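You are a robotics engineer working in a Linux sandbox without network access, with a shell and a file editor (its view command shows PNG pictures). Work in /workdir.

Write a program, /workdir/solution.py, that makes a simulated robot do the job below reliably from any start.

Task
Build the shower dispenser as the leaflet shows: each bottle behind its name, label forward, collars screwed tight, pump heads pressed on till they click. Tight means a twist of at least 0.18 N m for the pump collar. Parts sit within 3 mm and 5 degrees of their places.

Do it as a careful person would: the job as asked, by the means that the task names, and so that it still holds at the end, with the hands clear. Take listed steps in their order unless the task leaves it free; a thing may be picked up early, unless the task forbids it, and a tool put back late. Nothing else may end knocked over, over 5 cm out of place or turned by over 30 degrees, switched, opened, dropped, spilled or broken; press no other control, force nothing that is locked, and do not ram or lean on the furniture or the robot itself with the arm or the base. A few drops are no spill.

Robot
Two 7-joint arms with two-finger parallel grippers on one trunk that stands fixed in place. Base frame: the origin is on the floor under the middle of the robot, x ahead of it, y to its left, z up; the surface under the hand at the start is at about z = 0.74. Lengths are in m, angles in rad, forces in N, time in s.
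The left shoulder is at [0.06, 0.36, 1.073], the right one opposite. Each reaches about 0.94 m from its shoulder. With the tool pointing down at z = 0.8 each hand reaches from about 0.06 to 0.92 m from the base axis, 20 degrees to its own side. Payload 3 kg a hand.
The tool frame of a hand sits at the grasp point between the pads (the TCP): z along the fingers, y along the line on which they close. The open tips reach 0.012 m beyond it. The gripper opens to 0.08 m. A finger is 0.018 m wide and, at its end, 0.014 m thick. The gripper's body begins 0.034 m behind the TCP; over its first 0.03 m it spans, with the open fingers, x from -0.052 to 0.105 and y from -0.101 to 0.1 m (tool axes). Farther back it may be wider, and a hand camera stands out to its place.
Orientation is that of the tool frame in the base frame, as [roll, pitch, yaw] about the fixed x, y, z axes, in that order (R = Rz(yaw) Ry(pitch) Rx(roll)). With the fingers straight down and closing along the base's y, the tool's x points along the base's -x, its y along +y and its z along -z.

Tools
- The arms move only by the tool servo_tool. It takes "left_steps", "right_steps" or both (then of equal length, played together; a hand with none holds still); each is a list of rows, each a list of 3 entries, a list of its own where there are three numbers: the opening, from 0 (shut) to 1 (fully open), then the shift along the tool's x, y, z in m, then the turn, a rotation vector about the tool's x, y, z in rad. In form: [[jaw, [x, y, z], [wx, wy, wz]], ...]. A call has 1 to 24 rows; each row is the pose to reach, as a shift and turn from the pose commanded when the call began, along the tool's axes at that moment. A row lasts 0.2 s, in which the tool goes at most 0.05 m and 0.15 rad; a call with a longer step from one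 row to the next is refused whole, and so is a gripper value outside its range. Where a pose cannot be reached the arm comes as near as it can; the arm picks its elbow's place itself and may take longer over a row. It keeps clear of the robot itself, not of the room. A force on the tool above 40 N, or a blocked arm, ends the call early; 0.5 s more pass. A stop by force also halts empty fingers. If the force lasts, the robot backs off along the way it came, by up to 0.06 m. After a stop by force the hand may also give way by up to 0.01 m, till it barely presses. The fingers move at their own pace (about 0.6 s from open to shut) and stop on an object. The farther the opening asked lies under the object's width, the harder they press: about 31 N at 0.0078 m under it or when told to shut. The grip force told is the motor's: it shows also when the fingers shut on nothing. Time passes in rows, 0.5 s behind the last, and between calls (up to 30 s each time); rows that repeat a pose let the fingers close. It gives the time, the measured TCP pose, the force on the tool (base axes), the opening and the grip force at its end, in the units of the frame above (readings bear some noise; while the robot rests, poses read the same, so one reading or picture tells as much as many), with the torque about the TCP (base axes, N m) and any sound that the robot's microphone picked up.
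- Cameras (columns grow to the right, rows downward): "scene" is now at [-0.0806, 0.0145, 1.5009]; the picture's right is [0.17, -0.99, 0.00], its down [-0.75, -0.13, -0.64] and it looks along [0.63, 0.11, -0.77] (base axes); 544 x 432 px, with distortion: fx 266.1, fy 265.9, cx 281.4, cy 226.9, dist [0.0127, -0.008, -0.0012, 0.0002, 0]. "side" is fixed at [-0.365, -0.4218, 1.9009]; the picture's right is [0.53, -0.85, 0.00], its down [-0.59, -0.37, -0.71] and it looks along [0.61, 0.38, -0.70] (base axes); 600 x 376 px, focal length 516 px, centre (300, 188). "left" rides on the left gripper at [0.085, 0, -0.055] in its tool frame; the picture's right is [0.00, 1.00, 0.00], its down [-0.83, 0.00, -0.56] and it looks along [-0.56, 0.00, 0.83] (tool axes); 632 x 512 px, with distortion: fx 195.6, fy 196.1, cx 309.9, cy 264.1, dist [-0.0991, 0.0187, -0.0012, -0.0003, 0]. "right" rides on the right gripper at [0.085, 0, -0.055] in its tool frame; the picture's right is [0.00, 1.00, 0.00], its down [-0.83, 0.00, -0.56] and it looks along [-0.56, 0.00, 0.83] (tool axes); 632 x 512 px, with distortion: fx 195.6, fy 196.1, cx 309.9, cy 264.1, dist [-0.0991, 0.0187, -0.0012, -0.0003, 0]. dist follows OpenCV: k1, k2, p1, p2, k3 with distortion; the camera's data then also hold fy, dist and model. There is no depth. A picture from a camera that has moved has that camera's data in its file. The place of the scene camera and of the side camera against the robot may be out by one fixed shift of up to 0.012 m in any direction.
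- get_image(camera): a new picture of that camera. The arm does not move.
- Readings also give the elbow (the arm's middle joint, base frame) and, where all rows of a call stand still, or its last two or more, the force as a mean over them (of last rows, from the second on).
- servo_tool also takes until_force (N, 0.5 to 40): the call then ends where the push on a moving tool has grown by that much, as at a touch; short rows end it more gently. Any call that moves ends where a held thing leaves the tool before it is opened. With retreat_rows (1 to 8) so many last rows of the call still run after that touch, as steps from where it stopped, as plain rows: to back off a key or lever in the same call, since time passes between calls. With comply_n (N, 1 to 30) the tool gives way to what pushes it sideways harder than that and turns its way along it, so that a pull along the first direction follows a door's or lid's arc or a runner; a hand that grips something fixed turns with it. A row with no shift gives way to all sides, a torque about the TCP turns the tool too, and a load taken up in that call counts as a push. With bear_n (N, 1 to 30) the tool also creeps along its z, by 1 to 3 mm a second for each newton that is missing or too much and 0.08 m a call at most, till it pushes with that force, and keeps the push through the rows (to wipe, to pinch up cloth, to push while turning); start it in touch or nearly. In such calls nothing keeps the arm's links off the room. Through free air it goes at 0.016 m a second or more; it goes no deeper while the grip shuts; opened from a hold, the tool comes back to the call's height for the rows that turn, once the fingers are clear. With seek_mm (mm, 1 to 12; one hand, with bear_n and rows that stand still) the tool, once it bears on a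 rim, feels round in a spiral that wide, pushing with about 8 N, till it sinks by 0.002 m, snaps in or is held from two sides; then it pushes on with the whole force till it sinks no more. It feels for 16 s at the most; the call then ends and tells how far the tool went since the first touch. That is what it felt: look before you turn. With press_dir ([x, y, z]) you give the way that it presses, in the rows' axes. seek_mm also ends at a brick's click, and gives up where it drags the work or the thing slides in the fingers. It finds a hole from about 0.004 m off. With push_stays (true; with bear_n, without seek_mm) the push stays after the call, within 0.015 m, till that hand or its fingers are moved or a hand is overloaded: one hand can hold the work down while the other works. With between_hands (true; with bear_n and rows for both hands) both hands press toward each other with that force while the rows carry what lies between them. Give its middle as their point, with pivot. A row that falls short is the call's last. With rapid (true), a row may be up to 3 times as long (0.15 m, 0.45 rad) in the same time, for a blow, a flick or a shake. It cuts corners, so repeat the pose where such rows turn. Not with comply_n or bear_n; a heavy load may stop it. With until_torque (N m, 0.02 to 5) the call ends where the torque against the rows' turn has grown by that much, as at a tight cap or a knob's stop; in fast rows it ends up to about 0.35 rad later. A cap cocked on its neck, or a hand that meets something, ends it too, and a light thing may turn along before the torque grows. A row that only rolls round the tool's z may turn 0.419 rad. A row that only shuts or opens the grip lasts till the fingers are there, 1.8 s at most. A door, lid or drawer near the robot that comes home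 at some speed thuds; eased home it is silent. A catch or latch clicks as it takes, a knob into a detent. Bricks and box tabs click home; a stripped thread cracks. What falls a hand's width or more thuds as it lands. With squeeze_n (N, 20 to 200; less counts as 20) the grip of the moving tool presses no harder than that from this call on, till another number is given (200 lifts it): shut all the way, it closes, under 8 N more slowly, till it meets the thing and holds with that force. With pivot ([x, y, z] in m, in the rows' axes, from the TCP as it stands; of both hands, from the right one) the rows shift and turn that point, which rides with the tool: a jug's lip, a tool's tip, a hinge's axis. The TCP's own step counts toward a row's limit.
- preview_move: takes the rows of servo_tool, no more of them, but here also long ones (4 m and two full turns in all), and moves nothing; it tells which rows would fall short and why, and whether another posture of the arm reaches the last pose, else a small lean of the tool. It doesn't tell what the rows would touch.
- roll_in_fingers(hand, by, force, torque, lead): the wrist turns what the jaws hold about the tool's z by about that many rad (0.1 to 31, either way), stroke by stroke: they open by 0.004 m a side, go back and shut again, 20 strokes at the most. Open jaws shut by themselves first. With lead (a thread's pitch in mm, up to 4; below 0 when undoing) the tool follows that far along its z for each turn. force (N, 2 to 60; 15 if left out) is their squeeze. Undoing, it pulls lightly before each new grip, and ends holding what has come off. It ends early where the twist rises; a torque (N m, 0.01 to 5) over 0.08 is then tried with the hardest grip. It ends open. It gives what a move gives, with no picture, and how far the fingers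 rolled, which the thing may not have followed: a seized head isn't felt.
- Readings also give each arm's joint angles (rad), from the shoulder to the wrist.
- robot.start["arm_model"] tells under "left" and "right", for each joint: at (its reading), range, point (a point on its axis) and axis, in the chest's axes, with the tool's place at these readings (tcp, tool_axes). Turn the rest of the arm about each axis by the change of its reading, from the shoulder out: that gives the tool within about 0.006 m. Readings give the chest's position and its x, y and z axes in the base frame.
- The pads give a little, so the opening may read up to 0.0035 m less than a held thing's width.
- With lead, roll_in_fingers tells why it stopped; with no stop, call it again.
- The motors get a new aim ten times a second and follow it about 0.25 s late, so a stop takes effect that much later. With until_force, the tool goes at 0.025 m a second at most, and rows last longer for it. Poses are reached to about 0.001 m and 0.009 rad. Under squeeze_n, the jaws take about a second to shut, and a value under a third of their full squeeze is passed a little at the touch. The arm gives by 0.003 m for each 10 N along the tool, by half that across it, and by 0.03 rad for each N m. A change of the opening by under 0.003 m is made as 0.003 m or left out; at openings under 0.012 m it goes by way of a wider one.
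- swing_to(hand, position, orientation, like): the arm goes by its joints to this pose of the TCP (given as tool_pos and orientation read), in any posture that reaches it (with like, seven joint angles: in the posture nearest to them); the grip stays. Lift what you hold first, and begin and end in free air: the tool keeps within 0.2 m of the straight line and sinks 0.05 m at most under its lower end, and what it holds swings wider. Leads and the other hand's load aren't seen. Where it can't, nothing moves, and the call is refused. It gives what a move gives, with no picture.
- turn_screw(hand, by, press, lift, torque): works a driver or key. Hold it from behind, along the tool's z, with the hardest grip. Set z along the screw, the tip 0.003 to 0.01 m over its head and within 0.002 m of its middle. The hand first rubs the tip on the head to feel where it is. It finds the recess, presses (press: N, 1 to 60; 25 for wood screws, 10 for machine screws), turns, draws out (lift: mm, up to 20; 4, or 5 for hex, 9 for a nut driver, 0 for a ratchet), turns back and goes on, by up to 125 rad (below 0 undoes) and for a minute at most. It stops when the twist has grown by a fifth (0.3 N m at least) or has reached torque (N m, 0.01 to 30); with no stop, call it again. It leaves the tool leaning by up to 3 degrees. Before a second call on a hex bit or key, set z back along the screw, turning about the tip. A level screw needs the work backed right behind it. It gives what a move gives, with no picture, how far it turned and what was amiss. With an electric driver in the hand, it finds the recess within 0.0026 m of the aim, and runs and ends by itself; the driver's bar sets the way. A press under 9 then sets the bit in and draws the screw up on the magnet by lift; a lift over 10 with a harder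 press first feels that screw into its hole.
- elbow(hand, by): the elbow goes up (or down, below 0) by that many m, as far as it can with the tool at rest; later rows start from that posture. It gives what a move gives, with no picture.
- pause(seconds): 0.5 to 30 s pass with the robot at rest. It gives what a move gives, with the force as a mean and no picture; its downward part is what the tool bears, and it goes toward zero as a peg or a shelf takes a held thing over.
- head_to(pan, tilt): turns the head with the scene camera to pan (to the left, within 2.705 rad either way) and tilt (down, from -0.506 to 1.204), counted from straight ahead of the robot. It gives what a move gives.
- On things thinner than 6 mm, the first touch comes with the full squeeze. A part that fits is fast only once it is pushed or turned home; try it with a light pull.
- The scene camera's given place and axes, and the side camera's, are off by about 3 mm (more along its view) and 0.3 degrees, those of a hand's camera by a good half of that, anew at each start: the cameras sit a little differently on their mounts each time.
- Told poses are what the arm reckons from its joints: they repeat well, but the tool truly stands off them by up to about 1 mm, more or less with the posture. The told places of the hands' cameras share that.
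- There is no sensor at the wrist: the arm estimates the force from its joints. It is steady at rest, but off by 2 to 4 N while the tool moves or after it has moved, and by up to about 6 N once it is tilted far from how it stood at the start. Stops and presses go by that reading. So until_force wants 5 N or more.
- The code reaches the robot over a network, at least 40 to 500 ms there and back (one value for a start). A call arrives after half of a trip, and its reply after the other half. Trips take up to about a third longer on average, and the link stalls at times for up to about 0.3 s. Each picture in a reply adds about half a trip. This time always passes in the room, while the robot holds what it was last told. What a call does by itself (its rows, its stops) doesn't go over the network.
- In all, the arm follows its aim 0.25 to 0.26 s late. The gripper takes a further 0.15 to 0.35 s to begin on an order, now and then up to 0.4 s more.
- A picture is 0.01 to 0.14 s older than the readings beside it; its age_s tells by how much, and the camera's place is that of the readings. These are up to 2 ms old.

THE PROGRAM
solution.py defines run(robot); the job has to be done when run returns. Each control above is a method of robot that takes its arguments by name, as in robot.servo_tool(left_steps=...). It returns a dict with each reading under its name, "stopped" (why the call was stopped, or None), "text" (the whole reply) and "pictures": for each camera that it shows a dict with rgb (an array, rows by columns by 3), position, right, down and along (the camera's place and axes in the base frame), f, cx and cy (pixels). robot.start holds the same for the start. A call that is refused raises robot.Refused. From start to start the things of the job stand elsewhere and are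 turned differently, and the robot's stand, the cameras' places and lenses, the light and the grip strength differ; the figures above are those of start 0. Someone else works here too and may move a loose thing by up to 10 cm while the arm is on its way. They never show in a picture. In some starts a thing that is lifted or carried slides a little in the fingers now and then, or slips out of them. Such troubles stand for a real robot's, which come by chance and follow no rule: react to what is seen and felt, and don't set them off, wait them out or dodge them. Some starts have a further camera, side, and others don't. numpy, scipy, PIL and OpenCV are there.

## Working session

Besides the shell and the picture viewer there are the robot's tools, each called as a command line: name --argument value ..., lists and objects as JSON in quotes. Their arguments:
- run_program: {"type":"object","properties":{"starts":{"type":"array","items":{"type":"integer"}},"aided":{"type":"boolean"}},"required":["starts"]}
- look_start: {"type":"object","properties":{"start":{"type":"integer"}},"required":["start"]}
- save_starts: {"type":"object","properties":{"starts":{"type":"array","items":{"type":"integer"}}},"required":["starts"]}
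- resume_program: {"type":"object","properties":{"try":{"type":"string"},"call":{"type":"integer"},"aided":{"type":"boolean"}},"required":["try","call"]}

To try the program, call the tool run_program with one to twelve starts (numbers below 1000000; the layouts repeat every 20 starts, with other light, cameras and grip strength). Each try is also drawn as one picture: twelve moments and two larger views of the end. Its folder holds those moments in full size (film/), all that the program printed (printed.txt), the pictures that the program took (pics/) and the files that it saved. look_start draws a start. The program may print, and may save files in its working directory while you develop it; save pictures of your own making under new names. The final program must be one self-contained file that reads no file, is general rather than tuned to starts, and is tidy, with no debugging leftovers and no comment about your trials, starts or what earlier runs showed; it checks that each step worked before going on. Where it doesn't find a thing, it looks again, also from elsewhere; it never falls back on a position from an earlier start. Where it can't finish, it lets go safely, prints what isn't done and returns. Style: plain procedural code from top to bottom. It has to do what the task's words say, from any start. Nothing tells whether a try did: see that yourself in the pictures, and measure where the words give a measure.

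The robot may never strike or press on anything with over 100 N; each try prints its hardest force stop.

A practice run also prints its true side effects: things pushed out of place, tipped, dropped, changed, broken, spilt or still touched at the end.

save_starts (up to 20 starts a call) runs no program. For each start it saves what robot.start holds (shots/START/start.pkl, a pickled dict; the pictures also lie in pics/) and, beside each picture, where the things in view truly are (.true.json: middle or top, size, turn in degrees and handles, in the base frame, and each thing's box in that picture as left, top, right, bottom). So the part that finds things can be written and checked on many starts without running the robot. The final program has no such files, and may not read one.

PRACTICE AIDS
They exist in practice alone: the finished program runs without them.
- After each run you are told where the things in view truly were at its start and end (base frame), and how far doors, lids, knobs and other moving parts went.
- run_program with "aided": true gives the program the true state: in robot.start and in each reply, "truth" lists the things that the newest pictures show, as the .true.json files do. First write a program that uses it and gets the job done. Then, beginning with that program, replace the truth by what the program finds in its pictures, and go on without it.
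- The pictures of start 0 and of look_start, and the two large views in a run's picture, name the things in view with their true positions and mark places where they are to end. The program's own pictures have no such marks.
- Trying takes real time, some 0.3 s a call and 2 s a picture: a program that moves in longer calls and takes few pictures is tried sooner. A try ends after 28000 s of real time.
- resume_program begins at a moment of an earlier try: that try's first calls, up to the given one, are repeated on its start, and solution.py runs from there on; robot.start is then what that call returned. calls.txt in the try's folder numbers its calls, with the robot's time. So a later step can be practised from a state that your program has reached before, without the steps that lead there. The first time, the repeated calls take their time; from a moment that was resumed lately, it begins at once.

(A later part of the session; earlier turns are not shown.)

```bash
cd /workdir && cat src/d_parts.py src/e_plan.py
```

```text
# ---------------------------------------------------------------- the parts in pictures

SURE = 0.42


def redness(P, views, blockers):
    """How much redder than green the pictures are at these points."""
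    seen = np.log(np.vstack([colours(view, P)[in_sight(P, view, blockers)] for view in views] + [np.ones((1, 3))]) + 1)
    return np.median(seen[:, 0] - seen[:, 1])


def bottle_hue(pose, views, blockers):
    """The redness of a bottle beside its label, against that of the grey board."""
    bare = np.vstack([grid(span(0.012, 0.012), [-0.0235, 0.0235], np.arange(0.015, 0.09, 0.015)),
                      grid([-0.0195, 0.0195], span(0.016, 0.008), [0.008, 0.088]),
                      grid([-0.014, 0.014], [-0.018, 0.018], [0.0956])])
    board = apply(world.kit, grid(np.arange(-0.17, 0.12, 0.02), span(0.32, 0.02), [0]))
    blockers = blockers + placed(SHAPES['bottle']['solids'], pose)
    return redness(apply(pose, bare), views, blockers) - redness(board, views, blockers)


def read_label(bottle, view):
    """Weighs which broad face bears the print, and turns the bottle's frame to have it at -x."""
    eye = apply(inv(bottle.pose), camera_of(view)[:3, 3]) - [0, 0, 0.058]
    side = np.sign(eye[0])
    facing = (abs(eye[0]) - 0.019) / norm(eye)
    face = apply(bottle.pose, grid([side * 0.019], span(0.014, 0.002), np.arange(0.022, 0.089, 0.002)))
    seen = in_sight(face, view, blockers_for(bottle)).reshape(15, -1)
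    count = seen.sum(0)
    shade = np.log(colours(view, face) + 10).reshape(15, -1, 3)
    profile = (shade * seen[..., None]).sum(0) / np.maximum(count, 1)[:, None]
    usable = np.minimum(np.minimum(count[4:], count[2:-2]), count[:-4]) >= 8
    if facing < 0.25 or usable.sum() < 15:
        return
    print_marks = norm(profile[4:] - 2 * profile[2:-2] + profile[:-4], axis=1)[usable].mean()
    bottle.label_weight -= side * facing * np.clip(np.log(print_marks / 0.045), -1, 1)
    if bottle.label_weight < 0:
        bottle.pose = bottle.pose @ spin(z=np.pi)
        bottle.label_weight *= -1


def fit_resting(thing, pose, views, schedule=FINE, height=0.0001):
    """Fits a part that stands or lies still near pose."""
    shape = shape_of(thing)
    lean = 0.03 if lean_of(pose) > 10 * DEG or thing.kind == 'bar' else 0.004
    if lean > 0.01:
        height = max(height, 0.001)
    middle = apply(pose, shape['edges'][:, :3].mean(0))
    return fit(shape, pose, views, blockers_for(thing), shift(*middle),
               [0.004, 0.004, height, lean, lean, 0.2], schedule)


def fit_any_turn(thing, pose, views):
    """Fits a resting part near pose; a pump head's thin spout is sought all round it."""
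    fits = [fit_resting(thing, pose, views, COARSE)]
    if thing.kind == 'head':
        spot = fits[0][0][:3, 3]
        turns = [spin(z=yaw) for yaw in span(180 * DEG, 5 * DEG)]
        fits += [fit_resting(thing, guess, views) for guess in search(SHAPES['head'], turns, spot[None], views, 1, 0)]
    return max(fits, key=lambda f: f[1])


def overlaps(thing, pose):
    """Whether the part at pose would take up the room of another."""
    core = np.vstack([apply(middle, grid(*[span(0.6, 0.3)] * 3) * half)
                      for _, middle, half in placed(SHAPES[thing.kind]['solids'], pose)])
    return any((np.abs(apply(inv(middle), core)) < 0.7 * half).all(1).any()
               for _, middle, half in solids_of(t for t in world.things if t is not thing))


def recognise(thing, guesses, views):
    """Gives the part the guessed pose that the pictures bear out best, if any."""
    best = (SURE, None)
    for guess in guesses:
        pose, support, shown = fit_resting(thing, guess, views, COARSE)
        if support <= best[0] or shown < 0.55 or overlaps(thing, pose):
            continue
        if thing.hue is not None:
            hue = bottle_hue(pose, views, blockers_for(thing))
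            if any(t.pose is None and abs(t.hue - hue) < abs(thing.hue - hue) for t in of_kind('bottle')):
                continue
        best = (support, pose)
    if best[1] is not None:
        thing.pose = fit_any_turn(thing, best[1], views)[0]
    return thing.pose is not None


def ground(P, margin=0.0):
    """The height of the board, or of the table beside it, under points."""
    _, middle, half = BOARD['solids'][0]
    on_board = (np.abs(apply(inv(world.kit @ middle), P))[:, :2] < half[:2] + margin).all(1)
    return world.kit[2, 3] - 2 * half[2] * ~on_board


def ground_spots(centre, reach):
    """A fine grid of the free places on the board and the table round a point."""
    spots = apply(world.kit, grid(np.arange(-0.28, 0.22, 0.004), span(0.48, 0.004), [0]))
    spots[:, 2] = ground(spots)
    for _, middle, half in placed([RACK], world.kit) + placed(CADDY['solids'], world.caddy):
        spots = spots[(np.abs(apply(inv(middle), spots))[:, :2] > half[:2]).any(1)]
    return spots[norm(spots[:, :2] - centre[:2], axis=1) < reach]


def guesses_on_ground(kind, rests, views, centre, reach):
    """The likeliest poses of a part in one of the given rests, turned any way."""
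    upright = len(rests) == 1 and lean_of(rests[0]) == 0
    step = {'bar': 4, 'collar': 360}.get(kind, 15 if upright else 8)
    yaws = np.arange(0, 180 if upright and kind in ('bar', 'bottle') else 360, step) * DEG
    spots = ground_spots(centre, reach)
    if not len(spots):
        return []
    return [pose for rest in rests
            for pose in search(SHAPES[kind], [spin(z=yaw) @ rest for yaw in yaws], spots, views, 8, 0.012)]


def locate(things, views, centre, reach):
    """Looks for parts of one kind where they are kept, then on the ground within reach of centre."""
    kind = things[0].kind
    for rests in [None] + RESTS[kind]:
        missing = [t for t in things if t.pose is None]
        if not missing:
            break
        if rests is None:
            guesses = [world.kit @ store for store in STORES.get(kind, [])]
        else:
            guesses = guesses_on_ground(kind, rests, views, centre, reach)
        for thing in missing:
            thing.label_weight = 0
            if recognise(thing, guesses, views) and kind == 'bottle':
                for view in views:
                    read_label(thing, view)


def fit_seated(thing, seat, views):
    """The pose and support of a part that should rest on its seat, or has stuck on its way there."""
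    spots = seat[:3, 3] + grid(span(0.002, 0.001), span(0.002, 0.001), np.arange(-0.007, 0.025, 0.001))
    guesses = search(SHAPES[thing.kind], [shift(*-seat[:3, 3]) @ seat], spots, views, 3, 0.002)
    height = {'bottle': 0.0005, 'pump': 0.0005}.get(thing.kind, 0.001)
    fits = [fit_resting(thing, guess, views, height=height) for guess in [seat] + guesses]
    return max(fits, key=lambda f: f[1] + 0.04 * (f is fits[0]))[:2]


def grip_frame(tool, pose):
    """A frame on the part's axis between the pads: y along their closing line, z along the axis."""
    y, axis = tool[:3, 1], pose[:3, 2]
    x = np.cross(y, axis) / norm(np.cross(y, axis))
    frame = shift(*(pose[:3, 3] + axis * ((tool[:3, 3] - pose[:3, 3]) @ axis)))
    frame[:3, :3] = np.array([x, y, np.cross(x, y)]).T
    return frame


def fit_held(thing, view):
    """The pose of the part in the fingers: as it was gripped, unless a slid one fits clearly better."""
    shape, blockers = shape_of(thing), blockers_for(thing)
    frame = grip_frame(view['tool'], thing.pose)
    swivels = thing.kind in ('bottle', 'head')
    gripped = fit(shape, thing.pose, [view], blockers, frame,
                  [0.0004, 0.0002, 0.0002, 0.006, 0.006, 0.05 if swivels else 0.003])
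    about_grip = [shift(*-frame[:3, 3]) @ frame @ spin(y=pitch) @ spin(z=yaw) @ inv(frame) @ thing.pose
                  for pitch in span(21 * DEG, 3 * DEG) for yaw in span(30 * DEG * swivels, 6 * DEG)]
    spots = apply(frame, grid(span(0.007, 0.001), [0], np.arange(-0.011, 0.004, 0.001)))
    slid = max((fit(shape, guess, [view], blockers, grip_frame(view['tool'], guess),
                    [0.002, 0.0003, 0.002, 0.008, 0.06, 0.1 if swivels else 0.003])
                for guess in [thing.pose] + search(shape, about_grip, spots, [view], 3, 0.002)),
               key=lambda f: f[1])
    pose, support, _ = slid if slid[1] > gripped[1] + 0.06 else gripped
    if support < 0.33:
        raise Trouble(f'the {thing.kind} is not seen in the fingers')
    return pose


# ---------------------------------------------------------------- reach, room and grasps

NO_WAY = SimpleNamespace(cost=np.inf)


def shoulder(hand):
    return np.array([0.06, 0.36 * SIDE[hand], 1.073])


def bearing(hand, point):
    x, y, _ = point - shoulder(hand)
    return np.arctan2(y, x)


def easy_yaw(hand, point):
    """The hand's turn that leaves the last joint in the middle of its range."""
    return bearing(hand, point) - SIDE[hand] * 45 * DEG


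def hand_pose(point, yaw, tilt=0.0):
    """Fingers down; at yaw 0 they close along y, with the camera on the robot's side."""
    return shift(*point) @ spin(z=yaw) @ spin(y=tilt) @ DOWN


def split(hand, T):
    """Position, yaw and lean of a tool pose, such that blending them keeps the wrist in its range."""
    axis = np.cross([0, 0, -1], T[:3, 2])
    lean = axis * np.arctan2(norm(axis), -T[2, 2]) / max(norm(axis), 1e-12)
    easy = easy_yaw(hand, T[:3, 3])
    yaw = easy + wrap(yaw_of(spin(*-lean) @ T @ DOWN) - easy)
    return np.r_[T[:3, 3], yaw, apply(spin(z=-yaw), lean)[:2]]


def join(v):
    return shift(*v[:3]) @ spin(z=v[3]) @ spin(v[4], v[5]) @ DOWN


def wrist_of(T):
    return T[:3, 3] - 0.207 * T[:3, 2]


def stretch(hand, T):
    """The distance from the shoulder to the wrist's middle joint that a tool pose asks for."""
    d = wrist_of(T) - shoulder(hand)
    along = d @ T[:3, 2]
    return np.hypot(np.sqrt(d @ d - along * along) - 0.088, along)


def within_reach(hand, T):
    """The pose, drawn level toward the shoulder if it lies beyond the arm's reach."""
    while stretch(hand, T) > 0.709:
        T = shift(*apply(spin(z=bearing(hand, T[:3, 3])), np.array([-0.003, 0, 0]))) @ T
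    return T


def arm_cost(hand, T, lift):
    """How awkward a tool pose, and the same pose lifted, is for the arm with its elbow up."""
    reach = max(stretch(hand, T), stretch(hand, shift(z=lift) @ T))
    heading = bearing(hand, wrist_of(T))
    out, _, up = apply(spin(z=-heading), wrist_of(T) - shoulder(hand))
    forward, sideways, down = apply(spin(z=-heading), T[:3, 2])
    # A hand in line with the forearm can lean sideways only if the elbow swings far out.
    bend = (np.arctan2(out - 0.088, -up) - np.arctan2(forward, -down)
            - np.interp(stretch(hand, T), (0.3, 0.5, 0.7), (1.16, 0.92, 0.45)))
    roll = SIDE[hand] * (split(hand, T)[3] - heading)
    wound = abs(roll + 45 * DEG) + 0.7 * abs(sideways)
    # The elbow also swings outward as the wrist winds up; the arm has to stay over the work place.
    ahead = np.interp(out, (0.5, 0.8), (0.12, 0.29))
    elbow = 0.36 + ahead * SIDE[hand] * np.sin(heading) + max(0, 0.02 - 0.033 * roll) * np.cos(heading)
    room = SIDE[hand] * world.kit[1, 3] + 0.415
    if (reach > 0.707 or wound > 138 * DEG or bend < -0.2 or abs(sideways) > 0.1 + max(0, bend)
            or elbow > max(0.35, room + 0.03) or SIDE[hand] * wrist_of(T)[1] > room + 0.05):
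        return np.inf
    return (150 * max(0, reach - 0.69) + 4 * max(0, wound - 110 * DEG) + 50 * max(0, elbow - room)
            + 0.2 * abs(roll + 0.4) + abs(sideways))


def obstacles(thing):
    """All else as upright prisms: frame, half lengths, corner radius and top."""
    prisms = []
    for is_round, T, half in blockers_for(thing) + placed([LEAFLET], world.kit):
        longest = T[:3, np.argmax(half * norm(T[:2, :3], axis=0))]
        frame = shift(*T[:3, 3]) @ spin(z=np.arctan2(longest[1], longest[0]))
        a, b, c = np.abs(frame[:3, :3].T @ T[:3, :3]) @ half
        radius = min(a, b) if is_round and abs(T[2, 2]) > 0.9 else 0
        prisms.append((frame, a - radius, b - radius, radius, T[2, 3] + c))
    return prisms


def clearance(P, prisms):
    """The least gap, up to 0.03 m, between points and prisms; a gap in height counts threefold."""
    least, low, centre = 0.03, P[:, 2].min(), P[:, :2].mean(0)
    for frame, a, b, radius, top in prisms:
        if top > low - least / 3 and np.hypot(*(frame[:2, 3] - centre)) < 0.2 + a + b:
            near = P[P[:, 2] < top + least / 3]
            x, y = np.abs((near[:, :2] - frame[:2, 3]) @ frame[:2, :2]).T
            aside = np.hypot(np.maximum(x - a, 0), np.maximum(y - b, 0)) - radius
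            least = min(least, np.maximum(aside, 3 * (near[:, 2] - top)).min())
    return least


def pose_cost(hand, T, points, prisms, lift=0.0):
    """How awkward a tool pose is: endless where the arm can't take it or the hand has no room."""
    upright = T[2, 2] < -np.cos(56 * DEG) and abs(T[2, 1]) < np.sin(14 * DEG)
    cost = arm_cost(hand, T, lift) if upright else np.inf
    if np.isinf(cost):
        return cost
    P = apply(T, points)
    gap, heights = clearance(P, prisms), P[:, 2] - ground(P, 0.003)
    if gap < 0.002 or heights.min() < 0.0008 or heights[:len(PALM)].min() < 0.004:
        return np.inf
    return cost + 400 * max(0, 0.012 - gap)


def ceiling(thing):
    """A height at which a foot or finger passes over everything else."""
    return max(prism[-1] for prism in obstacles(thing)[:-1]) + 0.015


@lru_cache(maxsize=None)
def hold_pose(spot, yaw, tilt):
    """The tool pose in a part's frame with the finger tips at a grip's spot; angles in degrees."""
    height = 0.007 * np.cos(tilt * DEG) + 0.009 * abs(np.sin(tilt * DEG))
    return spin(z=yaw * DEG) @ hand_pose(np.add(spot, (0, 0, height)), 0, tilt * DEG) @ shift(z=-0.005)


def has_fallen(thing):
    return bool(lean_of(thing.pose) > 30 * DEG)


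def fouls_itself(kind, hold):
    """Whether the palm would meet the very part that the fingers hold."""
    P = apply(hold, PALM)
    return any((np.abs(apply(inv(middle), P)) < half + 0.002).all(1).any()
               for _, middle, half in SHAPES[kind]['solids'])


def plan_grasp(thing, goal, alike):
    """The easiest way to take a part and set it down at goal, or at goal turned by one of alike.
    Where room is short the hand leans, or stands aside so that one finger draws the part in."""
    prisms, top = obstacles(thing), ceiling(thing)
    grips = GRIPS[thing.kind] + BODY_GRIPS * (thing.kind == 'bottle' and has_fallen(thing))
    asides = (0, -0.01, 0.01, -0.018, 0.018) if thing.kind in ('collar', 'head') else (0,)
    hands = [h for h in HANDS if (inv(world.kit) @ thing.pose)[1, 3] * SIDE[h] > -0.1]
    leans = np.array([lean_of(thing.pose), lean_of(goal)]) / DEG
    drawbacks = [min(i, 1) + 8 * any(g.spot[:2]) for i, g in enumerate(grips)]
    options = sorted((norm(leans - abs(tilt)) / 14 + 200 * abs(aside) + drawbacks[i], hand, i, tilt, aside)
                     for hand, i, tilt, aside in product(hands, range(len(grips)), range(-125, 126, 5), asides)
                     if np.abs(leans - abs(tilt)).max() < 57 and (i or abs(tilt) <= 90))
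    best = NO_WAY
    for base, hand, i, tilt, aside in options:
        if base > best.cost - 0.5:
            break
        spot, width, ways = grips[i].spot, grips[i].width, grips[i].ways
        if i and fouls_itself(thing.kind, hold_pose(spot, ways[0], tilt)):
            continue
        opening = width + (0.01 + 2 * abs(aside) if aside else grips[i].spare)
        wide, narrow = hand_points(opening), hand_points(width + 0.01)
        puts = {}
        for way in ways:
            take = hold_pose(spot, way, tilt) @ shift(y=aside)
            cost = base + pose_cost(hand, thing.pose @ take, wide, prisms, top - thing.pose[2, 3])
            for turn in alike if cost < best.cost else ():
                yaw = (way + turn) % 360
                if yaw not in puts:
                    puts[yaw] = pose_cost(hand, goal @ hold_pose(spot, yaw, tilt), narrow, prisms, top - goal[2, 3])
                total = cost + puts[yaw] + 0.3 * abs(wrap(yaw_of(thing.pose) - yaw_of(goal) - turn * DEG))
                if total < best.cost:
                    best = SimpleNamespace(cost=total, hand=hand, take=take, width=width, opening=opening,
                                           across=spot[1], goal=goal @ spin(z=turn * DEG))
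    return best


def free_places(thing, rest, yaws):
    """Where on the board a part has room in the given rest, the places nearest to it first."""
    prisms, edges = obstacles(thing), SHAPES[thing.kind]['edges'][::3, :3]
    spots = apply(world.kit, grid(np.arange(-0.15, 0.1, 0.045), span(0.3, 0.05), [0]))
    for spot, yaw in product(sorted(spots, key=lambda p: norm(p - thing.pose[:3, 3])), yaws):
        place = shift(*spot) @ spin(z=yaw) @ rest
        P = apply(place, edges)
        if clearance(P, prisms) > 0.02 and ground(P).min() == world.kit[2, 3]:
            yield place


def plan_via(thing, places, goal):
    """The easiest among the first few ways to set a part down at one of places,
    from where it can be taken on to goal or, with none given, be stood up."""
    start, alike = thing.pose, KINDS[thing.kind].alike

    def ways():
        for place in places:
            thing.pose = place
            if goal is None:
                onward = plan_grasp(thing, shift(*place[:2, 3], world.kit[2, 3]), ANY)
            else:
                onward = plan_grasp(thing, goal, alike)
            thing.pose = start
            grasp = NO_WAY if onward is NO_WAY else plan_grasp(thing, place, alike)
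            if grasp is not NO_WAY:
                grasp.cost += onward.cost
                yield grasp

    return min(islice(ways(), 25), key=lambda grasp: grasp.cost, default=NO_WAY)


def plan_relay(thing, goal):
    """A move to a free place from which a part can be taken on to goal; or, for one that has fallen
    over, to where it lies better."""
    if plan_grasp(thing, thing.pose, [0]) is NO_WAY:
        raise Trouble(f'there is no room to take the {thing.kind}')
    yaws = yaw_of(goal) + span(160 * DEG, 40 * DEG)
    if thing.kind in STORES:
        places = [world.kit @ store for store in STORES[thing.kind] if not overlaps(thing, world.kit @ store)]
    else:
        places = islice(free_places(thing, np.eye(4), [0] if thing.kind == 'collar' else yaws), 90)
    grasp = plan_via(thing, places, goal)
    if grasp is NO_WAY and has_fallen(thing):
        turn = 90 * round(np.arctan2(thing.pose[2, 1], -thing.pose[2, 0]) / (90 * DEG))
        rest = toppled(thing.kind, turn, 90 if thing.kind == 'bottle' else 82.5)
        grasp = plan_via(thing, free_places(thing, rest, yaws), None if thing.kind == 'bottle' else goal)
    if grasp is NO_WAY:
        raise Trouble(f'there is no way to take the {thing.kind}')
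    return grasp


def viewpoint(hand, point, yaw):
    """A tool pose in easy reach from which the camera looks down on a point of the board."""
    inward = shoulder(hand) + [0.4, -0.2 * SIDE[hand], 0] - point
    inward = np.r_[inward[:2] / norm(inward[:2]), 0]
    above = np.r_[point[:2], world.kit[2, 3] + 0.2]
    options = [(hand_pose(above + pull * inward, yaw + turn), 20 * pull + 2 * abs(turn))
               for pull in np.arange(0, 0.35, 0.03) for turn in span(60 * DEG, 20 * DEG)]
    points, prisms = hand_points(0.08), obstacles(None)
    return min(options, key=lambda option: option[1] + pose_cost(hand, option[0], points, prisms))[0]


def plan_strokes(collar):
    """The hand with the widest free arc round a collar, and that arc's ends."""
    point, prisms = np.r_[collar.pose[:2, 3], world.kit[2, 3] + 0.127], obstacles(collar)
    points, best = hand_points(0.042), (-np.inf,)
    for hand in HANDS:
        bonus = 0.5 * (hand == world.busy) - 100 * max(0, stretch(hand, hand_pose(point, 0)) - 0.69)
        low = None
        for yaw in easy_yaw(hand, point) + span(120 * DEG, 5 * DEG):
            T = hand_pose(point, yaw)
            if np.isinf(pose_cost(hand, T, points, prisms, 0.05)) or clearance(apply(T, points), prisms) < 0.0035:
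                low = None
                continue
            low = yaw if low is None else low
            if 30 * DEG < yaw - low < 202 * DEG:
                best = max(best, (yaw - low + bonus, hand, low, yaw))
    if len(best) == 1:
        raise Trouble('there is no room to turn a collar')
    return best[1:]


def plan_press(point):
    """The hand and the pose with which the shut fingers come straight down on a point most easily,
    the camera standing well to one side."""
    points, prisms = hand_points(0), obstacles(None)
    cost, hand, yaw = min((pose_cost(hand, hand_pose(point, yaw), points, prisms, 0.04) + 3 * abs(abs(yaw) - 1.2)
                           + 0.7 * (hand != world.busy), hand, yaw)
                          for hand in HANDS for yaw in span(90 * DEG, 10 * DEG))
    if np.isinf(cost):
        raise Trouble('a pump head is out of reach')
    return hand, hand_pose(point, yaw)
```

```bash
cd /workdir && cat src/f_move.py && sed -n 1,260p src/g_steps.py
```

```text
# ---------------------------------------------------------------- moving and looking

def reading(hand, name):
    return world.reply[f'{hand}_{name}']


def tool_pose(hand):
    """The measured tool pose, with the correction from the hand's last picture."""
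    T = shift(*reading(hand, 'tool_pos'))
    T[:3, :3] = Rotation.from_euler('xyz', reading(hand, 'orientation')).as_matrix()
    return world.correction[hand] @ T


def servo(hand, poses, opening=None, **options):
    """One call of rows; tells whether it ended at a touch that was asked for."""
    if opening is not None:
        world.opening[hand] = min(opening, 0.08)
    steps = [untwist(inv(world.aim[hand]) @ T) for T in poses]
    rows = [[float(world.opening[hand] / 0.08), d[:3].tolist(), d[3:].tolist()] for d in steps]
    world.reply = world.robot.servo_tool(**{f'{hand}_steps': rows}, **options)
    world.fast |= any(sound in str(world.reply.get('heard')) for sound in ('snap', 'click'))
    stopped = world.reply['stopped']
    short = any('out of reach' in name for name in world.reply)
    world.aim[hand] = tool_pose(hand) if stopped or short else poses[-1]
    if stopped and 'asked' not in stopped:
        raise Trouble(stopped)
    miss = untwist(inv(world.aim[hand]) @ poses[-1])
    if not stopped and (norm(miss[:3]) > 0.008 or norm(miss[3:]) > 0.06):
        raise Trouble('the arm does not reach')
    return bool(stopped)


def move(hand, T, opening=None, step=0.045, **options):
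    """Goes straight to T in rows of at most step; tells whether a touch ended it."""
    while True:
        start = split(hand, world.aim[hand])
        d = split(hand, T) - start
        turn = 0.4 if np.abs(d[[0, 1, 2, 4, 5]]).max() < 1e-6 else min(0.14, 4.5 * step + 0.01)
        n = int(max(norm(d[:3]) / step, (abs(d[3]) + norm(d[4:])) / turn)) + 1
        touched = servo(hand, [join(start + d * (i + 1) / n) for i in range(min(n, 24))], opening, **options)
        if touched or n <= 24:
            return touched


def rise(hand, by, step=0.045):
    move(hand, shift(z=by) @ world.aim[hand], step=step)


def set_jaws(hand, opening, **options):
    servo(hand, [world.aim[hand]], opening, **options)


def wait(seconds):
    world.reply = world.robot.pause(seconds=seconds)


def keep_elbow_up(hand):
    """Brings back an elbow that has swung to the side, where it could meet the walls."""
    heading = bearing(hand, wrist_of(world.aim[hand]))
    if abs(apply(spin(z=-heading), reading(hand, 'elbow') - shoulder(hand))[1]) > 0.06:
        world.reply = world.robot.elbow(hand=hand, by=0.2)


def travel(hand, T, opening=None):
    """Goes up, over everything on the board, and down to T; more slowly with a part in hand,
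    and in short legs where the hand changes its lean."""
    points = hand_points(0.08)
    if world.held:
        points = np.vstack([points, apply(world.in_hand, SHAPES[world.held.kind]['edges'][:, :3])])
    hang = max(-(points @ pose[2, :3]).min() for pose in (world.aim[hand], T))
    height = max(ceiling(world.held) + hang, T[2, 3])
    lift, cruise = (0.016, 0.03) if world.held else (0.045, 0.045)
    if world.aim[hand][2, 3] < height - 0.002:
        move(hand, within_reach(hand, shift(z=height - world.aim[hand][2, 3]) @ world.aim[hand]), step=lift)
    start, end = split(hand, world.aim[hand]), split(hand, shift(z=height - T[2, 3]) @ T)
    for waypoint in np.linspace(start, end, 2 + int(norm((end - start)[4:]) / (20 * DEG)))[1:]:
        move(hand, within_reach(hand, join(waypoint)), opening, cruise)
        keep_elbow_up(hand)
    if norm((world.aim[hand] - T)[:3, 3]) > 0.0005:
        move(hand, within_reach(hand, T), step=cruise)


def park(hand):
    travel(hand, world.kit @ hand_pose((-0.15, 0.28 * SIDE[hand], 0.3), 0))


def use(hand):
    """Only one hand is over the work at a time."""
    if world.busy not in (None, hand):
        park(world.busy)
    world.busy = hand


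def snapshot(hand):
    """A picture from the hand at rest, placed by the arm's readings."""
    wait(0.7)
    picture = world.robot.get_image(camera=hand)['pictures'][hand]
    world.aim[hand] = tool_pose(hand)
    world.mount.setdefault(hand, inv(world.aim[hand]) @ camera_pose(picture))
    return make_view(picture, hand, world.aim[hand], reading(hand, 'opening'))


def look(hand):
    """A picture placed by the kit in it, which also corrects the hand's own place."""
    world.correction[hand] = world.bias[hand]
    view = snapshot(hand)
    if world.held:
        world.held.pose = view['tool'] @ world.in_hand
    world.correction[hand] = align(view) @ world.bias[hand]
    world.aim[hand] = view['tool']
    if world.held:
        world.held.pose = view['tool'] @ world.in_hand
    return view


def look_at_caddy(hand):
    """A picture from over the caddy, and how the caddy has shifted since it was last seen."""
    for _ in range(2):
        view = look(hand)
        change = follow_caddy(view)
        if change is not None:
            return view, change
        rise(hand, 0.04, 0.016)
    raise Trouble('the caddy is not to be seen')


def views_from(hand, places, take=look):
    """Pictures from over each (point, yaw)."""
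    use(hand)
    views = []
    for point, yaw in places:
        travel(hand, viewpoint(hand, point, yaw), 0.08)
        views.append(take(hand))
    return views


# ---------------------------------------------------------------- finding everything

def overview(hand):
    """Places from which a hand sees its half of the board from two sides."""
    return [(apply(world.kit, np.array([x, y * SIDE[hand], 0])), yaw_of(world.kit) + yaw * SIDE[hand] * DEG)
            for x, y, yaw in ((-0.08, 0.05, 0), (-0.03, 0.23, 0), (0, 0.23, -90))]


def find_work_place():
    """Finds the kit and calibrates both cameras on it; gives the pictures taken for that."""
    for x in (None, 0.4, 0.55):
        for hand in HANDS if x else ():
            move(hand, hand_pose((x, 0.22 * SIDE[hand], 1.08), 0))
        world.kit = world.caddy = find_kit([snapshot(hand) for hand in HANDS])
        if world.kit is not None:
            break
    else:
        raise Trouble('the kit is not to be seen')
    park('left')
    views = []
    for hand, kit_sigma in (('right', 0.005), ('left', 0.001)):
        own = views_from(hand, overview(hand), snapshot)
        kit = calibrate(hand, own, kit_sigma)
        if not views:
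            world.kit = world.caddy = kit
        world.bias[hand] = world.kit @ inv(kit)
        views += own
    for view in views:
        view['tool'] = world.bias[view['hand']] @ view['tool']
        align(view)
    return views


def survey():
    """Finds all parts; gives the bottle for each slot, by the colours of bottles and name plates."""
    views = find_work_place()
    for kind in KINDS:
        locate(of_kind(kind), views, apply(world.kit, np.array([-0.03, 0, 0])), 0.38)
    find_missing()
    plates = [apply(world.caddy, grid([-0.0312], y + span(0.024, 0.002), np.arange(0.009, 0.022, 0.002)))
              for y in SLOTS]
    order = np.argsort([redness(plate, views, solids_of(world.things)) for plate in plates])
    for bottle in of_kind('bottle'):
        bottle.hue = bottle_hue(bottle.pose, views, blockers_for(bottle))
    return dict(zip(order, sorted(of_kind('bottle'), key=lambda t: t.hue)))


def lose(thing, point):
    thing.pose, thing.last_seen = None, point.copy()


def drop_stale(views, point):
    """Forgets the places of the loose parts round a point that the pictures show to be empty."""
    for thing in world.things:
        if thing.pose is not None and thing.slot is None and norm((thing.pose[:3, 3] - point)[:2]) < 0.2:
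            _, support, shown = fit_resting(thing, thing.pose, views)
            if support < 0.25 and shown > 0.8:
                lose(thing, thing.pose[:3, 3])


def look_round(thing):
    """Looks for a part round the place where it was last seen."""
    point = thing.last_seen
    side = (inv(world.kit) @ shift(*point))[1, 3]
    hand = world.busy if abs(side) < 0.1 else 'left' if side > 0 else 'right'
    views = views_from(hand, [(point, easy_yaw(hand, point) + SIDE[hand] * turn * DEG) for turn in (50, -40)])
    drop_stale(views, point)
    if thing.seat is not None and norm((thing.seat[:3, 3] - point)[:2]) < 0.03:
        thing.pose, support = fit_seated(thing, thing.seat, views)
        if support < SURE or not is_near(thing, thing.seat, 0.025):
            thing.pose = None
    locate([thing], views, point, 0.17)


def find_missing():
    """Looks for parts that are not where they were: round their last place, then everywhere."""
    for thing in world.things:
        if thing.pose is None and thing.last_seen is not None:
            look_round(thing)
    for far_side in (False, True):
        if all(t.pose is not None for t in world.things):
            return
        views = []
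        for hand in sorted(HANDS, key=lambda h: h != world.busy):
            places = overview(hand)
            if far_side:
                places = [(point + [0.09, 0, 0], yaw - SIDE[hand] * 60 * DEG) for point, yaw in places]
            views += views_from(hand, places)
        for kind in KINDS:
            locate(of_kind(kind), views, world.kit[:3, 3], 0.55)
    for thing in world.things:
        if thing.pose is None:
            raise Trouble(f'a {thing.kind} is not to be found')


def check_loose_parts(view, thing):
    """Follows the part to be taken, and makes sure that it and those round it are still there."""
    start = thing.pose
    thing.pose, support, _ = fit_any_turn(thing, start, [view])
    if support < 0.38:
        lose(thing, start[:3, 3])
    drop_stale([view], start[:3, 3])
    if any(t.pose is None for t in world.things):
        raise Trouble('a part has been moved')
    if thing.kind == 'bottle':
        read_label(thing, view)
    change = untwist(inv(start) @ thing.pose)
    if norm(change[:3]) > 0.004 or norm(change[3:]) > 8 * DEG:
        raise Trouble(f'the {thing.kind} is not quite where it was')


def make_sure_of_label(bottle):
    """Looks squarely at the broad faces of a standing bottle till it is clear which has the label."""
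    hand = 'left' if (inv(world.kit) @ bottle.pose)[1, 3] > -0.1 else 'right'
    easy = easy_yaw(hand, bottle.pose[:3, 3])
    for yaw in sorted(yaw_of(bottle.pose) + np.array([0, np.pi]), key=lambda yaw: abs(wrap(yaw - easy))):
        if bottle.label_weight < 0.5:
            point = bottle.pose[:3, 3] - 0.07 * np.array([np.cos(yaw), np.sin(yaw), 0])
            read_label(bottle, views_from(hand, [(point, yaw)])[0])


# ---------------------------------------------------------------- taking and setting down

def holds(hand):
    return reading(hand, 'grip_force') > 5 and -0.005 < reading(hand, 'opening') - world.width < 0.003


def pick(thing, grasp):
    hand = grasp.hand
    use(hand)
    travel(hand, shift(z=0.05) @ thing.pose @ grasp.take, grasp.opening)
    above = look(hand)
    check_loose_parts(above, thing)
    if move(hand, thing.pose @ grasp.take, until_force=8):
        if world.aim[hand][2, 3] - (thing.pose @ grasp.take)[2, 3] > 0.002:
            raise Trouble(f'the hand met something on its way to the {thing.kind}')
    view = snapshot(hand)
    pose, _, _ = fit_resting(thing, thing.pose, [above, view], height=0.0005)
    if fit_resting(thing, pose, [view], FINE[-1:])[1] < 0.28 or norm((pose - thing.pose)[:3, 3]) > 0.004:
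        raise Trouble(f'the {thing.kind} is not between the fingers')
    world.width = grasp.width
    set_jaws(hand, 0, squeeze_n=200)
    if not holds(hand):
        raise Trouble(f'the fingers did not close on the {thing.kind}')
    # The fingers draw the part to their middle.
    aside = (inv(view['tool']) @ grip_frame(view['tool'], pose))[1, 3] + grasp.across
    world.held, world.in_hand = thing, shift(y=-aside) @ inv(view['tool']) @ pose
    world.origin = thing.pose = view['tool'] @ world.in_hand
    world.fast = False


def seat_over(base, goal, view):
    """The goal, moved over the top of the part underneath as the picture shows that."""
    shape = shape_of(base)
    top = shift(z=shape['edges'][:, 2].max())
    pose, support, _ = fit(shape, base.pose, [view], blockers_for(base), base.pose @ top,
                           [0.001, 0.001, 0.0001, 0.006, 0.006, 0.01])
    if support > 0.3:
        base.pose = pose
    return shift(*(base.pose @ top - goal)[:2, 3]) @ goal


def line_up(thing, hand, goal, base, height):
    """Brings the held part over its goal and measures both; gives the goal as seen."""
    for _ in range(3):
        move(hand, shift(z=height) @ goal @ inv(world.in_hand), step=0.02)
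        if not holds(hand):
            raise Trouble(f'the {thing.kind} has left the fingers')
        view, shifted = look_at_caddy(hand) if thing.seat is not None else (look(hand), np.eye(4))
        if norm((shifted @ goal - goal)[:3, 3]) > 0.01:
            raise Trouble('the caddy has been moved')
        goal = shifted @ goal
        thing.pose = fit_held(thing, view)
        change = untwist(inv(view['tool'] @ world.in_hand) @ thing.pose)
        world.in_hand = inv(view['tool']) @ thing.pose
        if base:
            goal = seat_over(base, goal, view)
        if norm(change[:3]) < 0.002 and norm(change[3:]) < 3 * DEG:
            break
    return goal


def press_down(hand, depth):
    """A firm, slow push straight down."""
    move(hand, shift(z=-depth) @ world.aim[hand], step=0.001, until_force=28)


def is_fast(hand):
    """Whether the held head is on its stem: it has clicked, or the collar under it follows a short pull."""
    if not world.fast:
        start = world.aim[hand]
        collar = min(of_kind('collar'), key=lambda t: norm((t.pose - start)[:2, 3]))
        rise(hand, 0.008, 0.003)
        pose, _ = fit_seated(collar, collar.pose, [snapshot(hand)])
        world.fast = pose[2, 3] - collar.pose[2, 3] > 0.003
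        move(hand, start, step=0.003)
    return world.fast


def clicks_on(hand, went_in):
    """Presses the held head home, unless it stands on the stem's rim; tells whether it has taken hold."""
    if not (went_in or is_fast(hand)):
        return False
    press_down(hand, 0.02)
    return is_fast(hand)


def lower(thing, hand, goal, base):
    """Carries the held part to its goal and lets it down till it rests there.
    Where it catches on a rim, it tries again a little to each side."""
    kind = KINDS[thing.kind]
    high = max(kind.above, ceiling(thing) - goal[2, 3])
    travel(hand, shift(z=high) @ goal @ inv(world.in_hand))
    if high > kind.above + 0.005:
        goal = line_up(thing, hand, goal, base, high)
    for aside in 0.0012 * np.array([(0, 0), (-1, 0), (1, 0), (0, -1), (0, 1)]):
        goal = line_up(thing, hand, goal, base, kind.above)
        seated = shift(*world.aim[hand][:2, :2] @ aside) @ goal @ inv(world.in_hand)
        move(hand, shift(z=kind.above - 0.002) @ seated)
        move(hand, shift(z=-0.004) @ seated, until_force=8)
        went_in = world.aim[hand][2, 3] - seated[2, 3] < kind.slack
        if thing.kind == 'head' and base:
            went_in = clicks_on(hand, went_in)
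        if went_in:
            return goal
        rise(hand, seated[2, 3] + kind.above - world.aim[hand][2, 3], 0.016)
    raise Trouble(f'the {thing.kind} does not go in')


def let_go(hand):
    thing = world.held
    thing.pose = tool_pose(hand) @ world.in_hand
    set_jaws(hand, world.width + 0.01)
    world.held = None
    rise(hand, 0.05, 0.025)


def see_at(thing, seat, view):
    """Measures a part that should now rest at seat or a little over it."""
    thing.pose, support = fit_seated(thing, seat, [view])
    if support < 0.36:
        lose(thing, seat[:3, 3])
        raise Trouble(f'the {thing.kind} is not where it was put')
    if thing.kind == 'bottle':
        read_label(thing, view)
    if thing.kind == 'head':
        thing.pose = fit_any_turn(thing, thing.pose, [view])[0]


def seat_of(kind, slot):
    return world.caddy @ shift(0, SLOTS[slot], KINDS[kind].seat)


def is_near(thing, goal, height):
    d = thing.pose[:3, 3] - goal[:3, 3]
    return norm(d[:2]) < 0.0035 and -0.007 < d[2] < height
```

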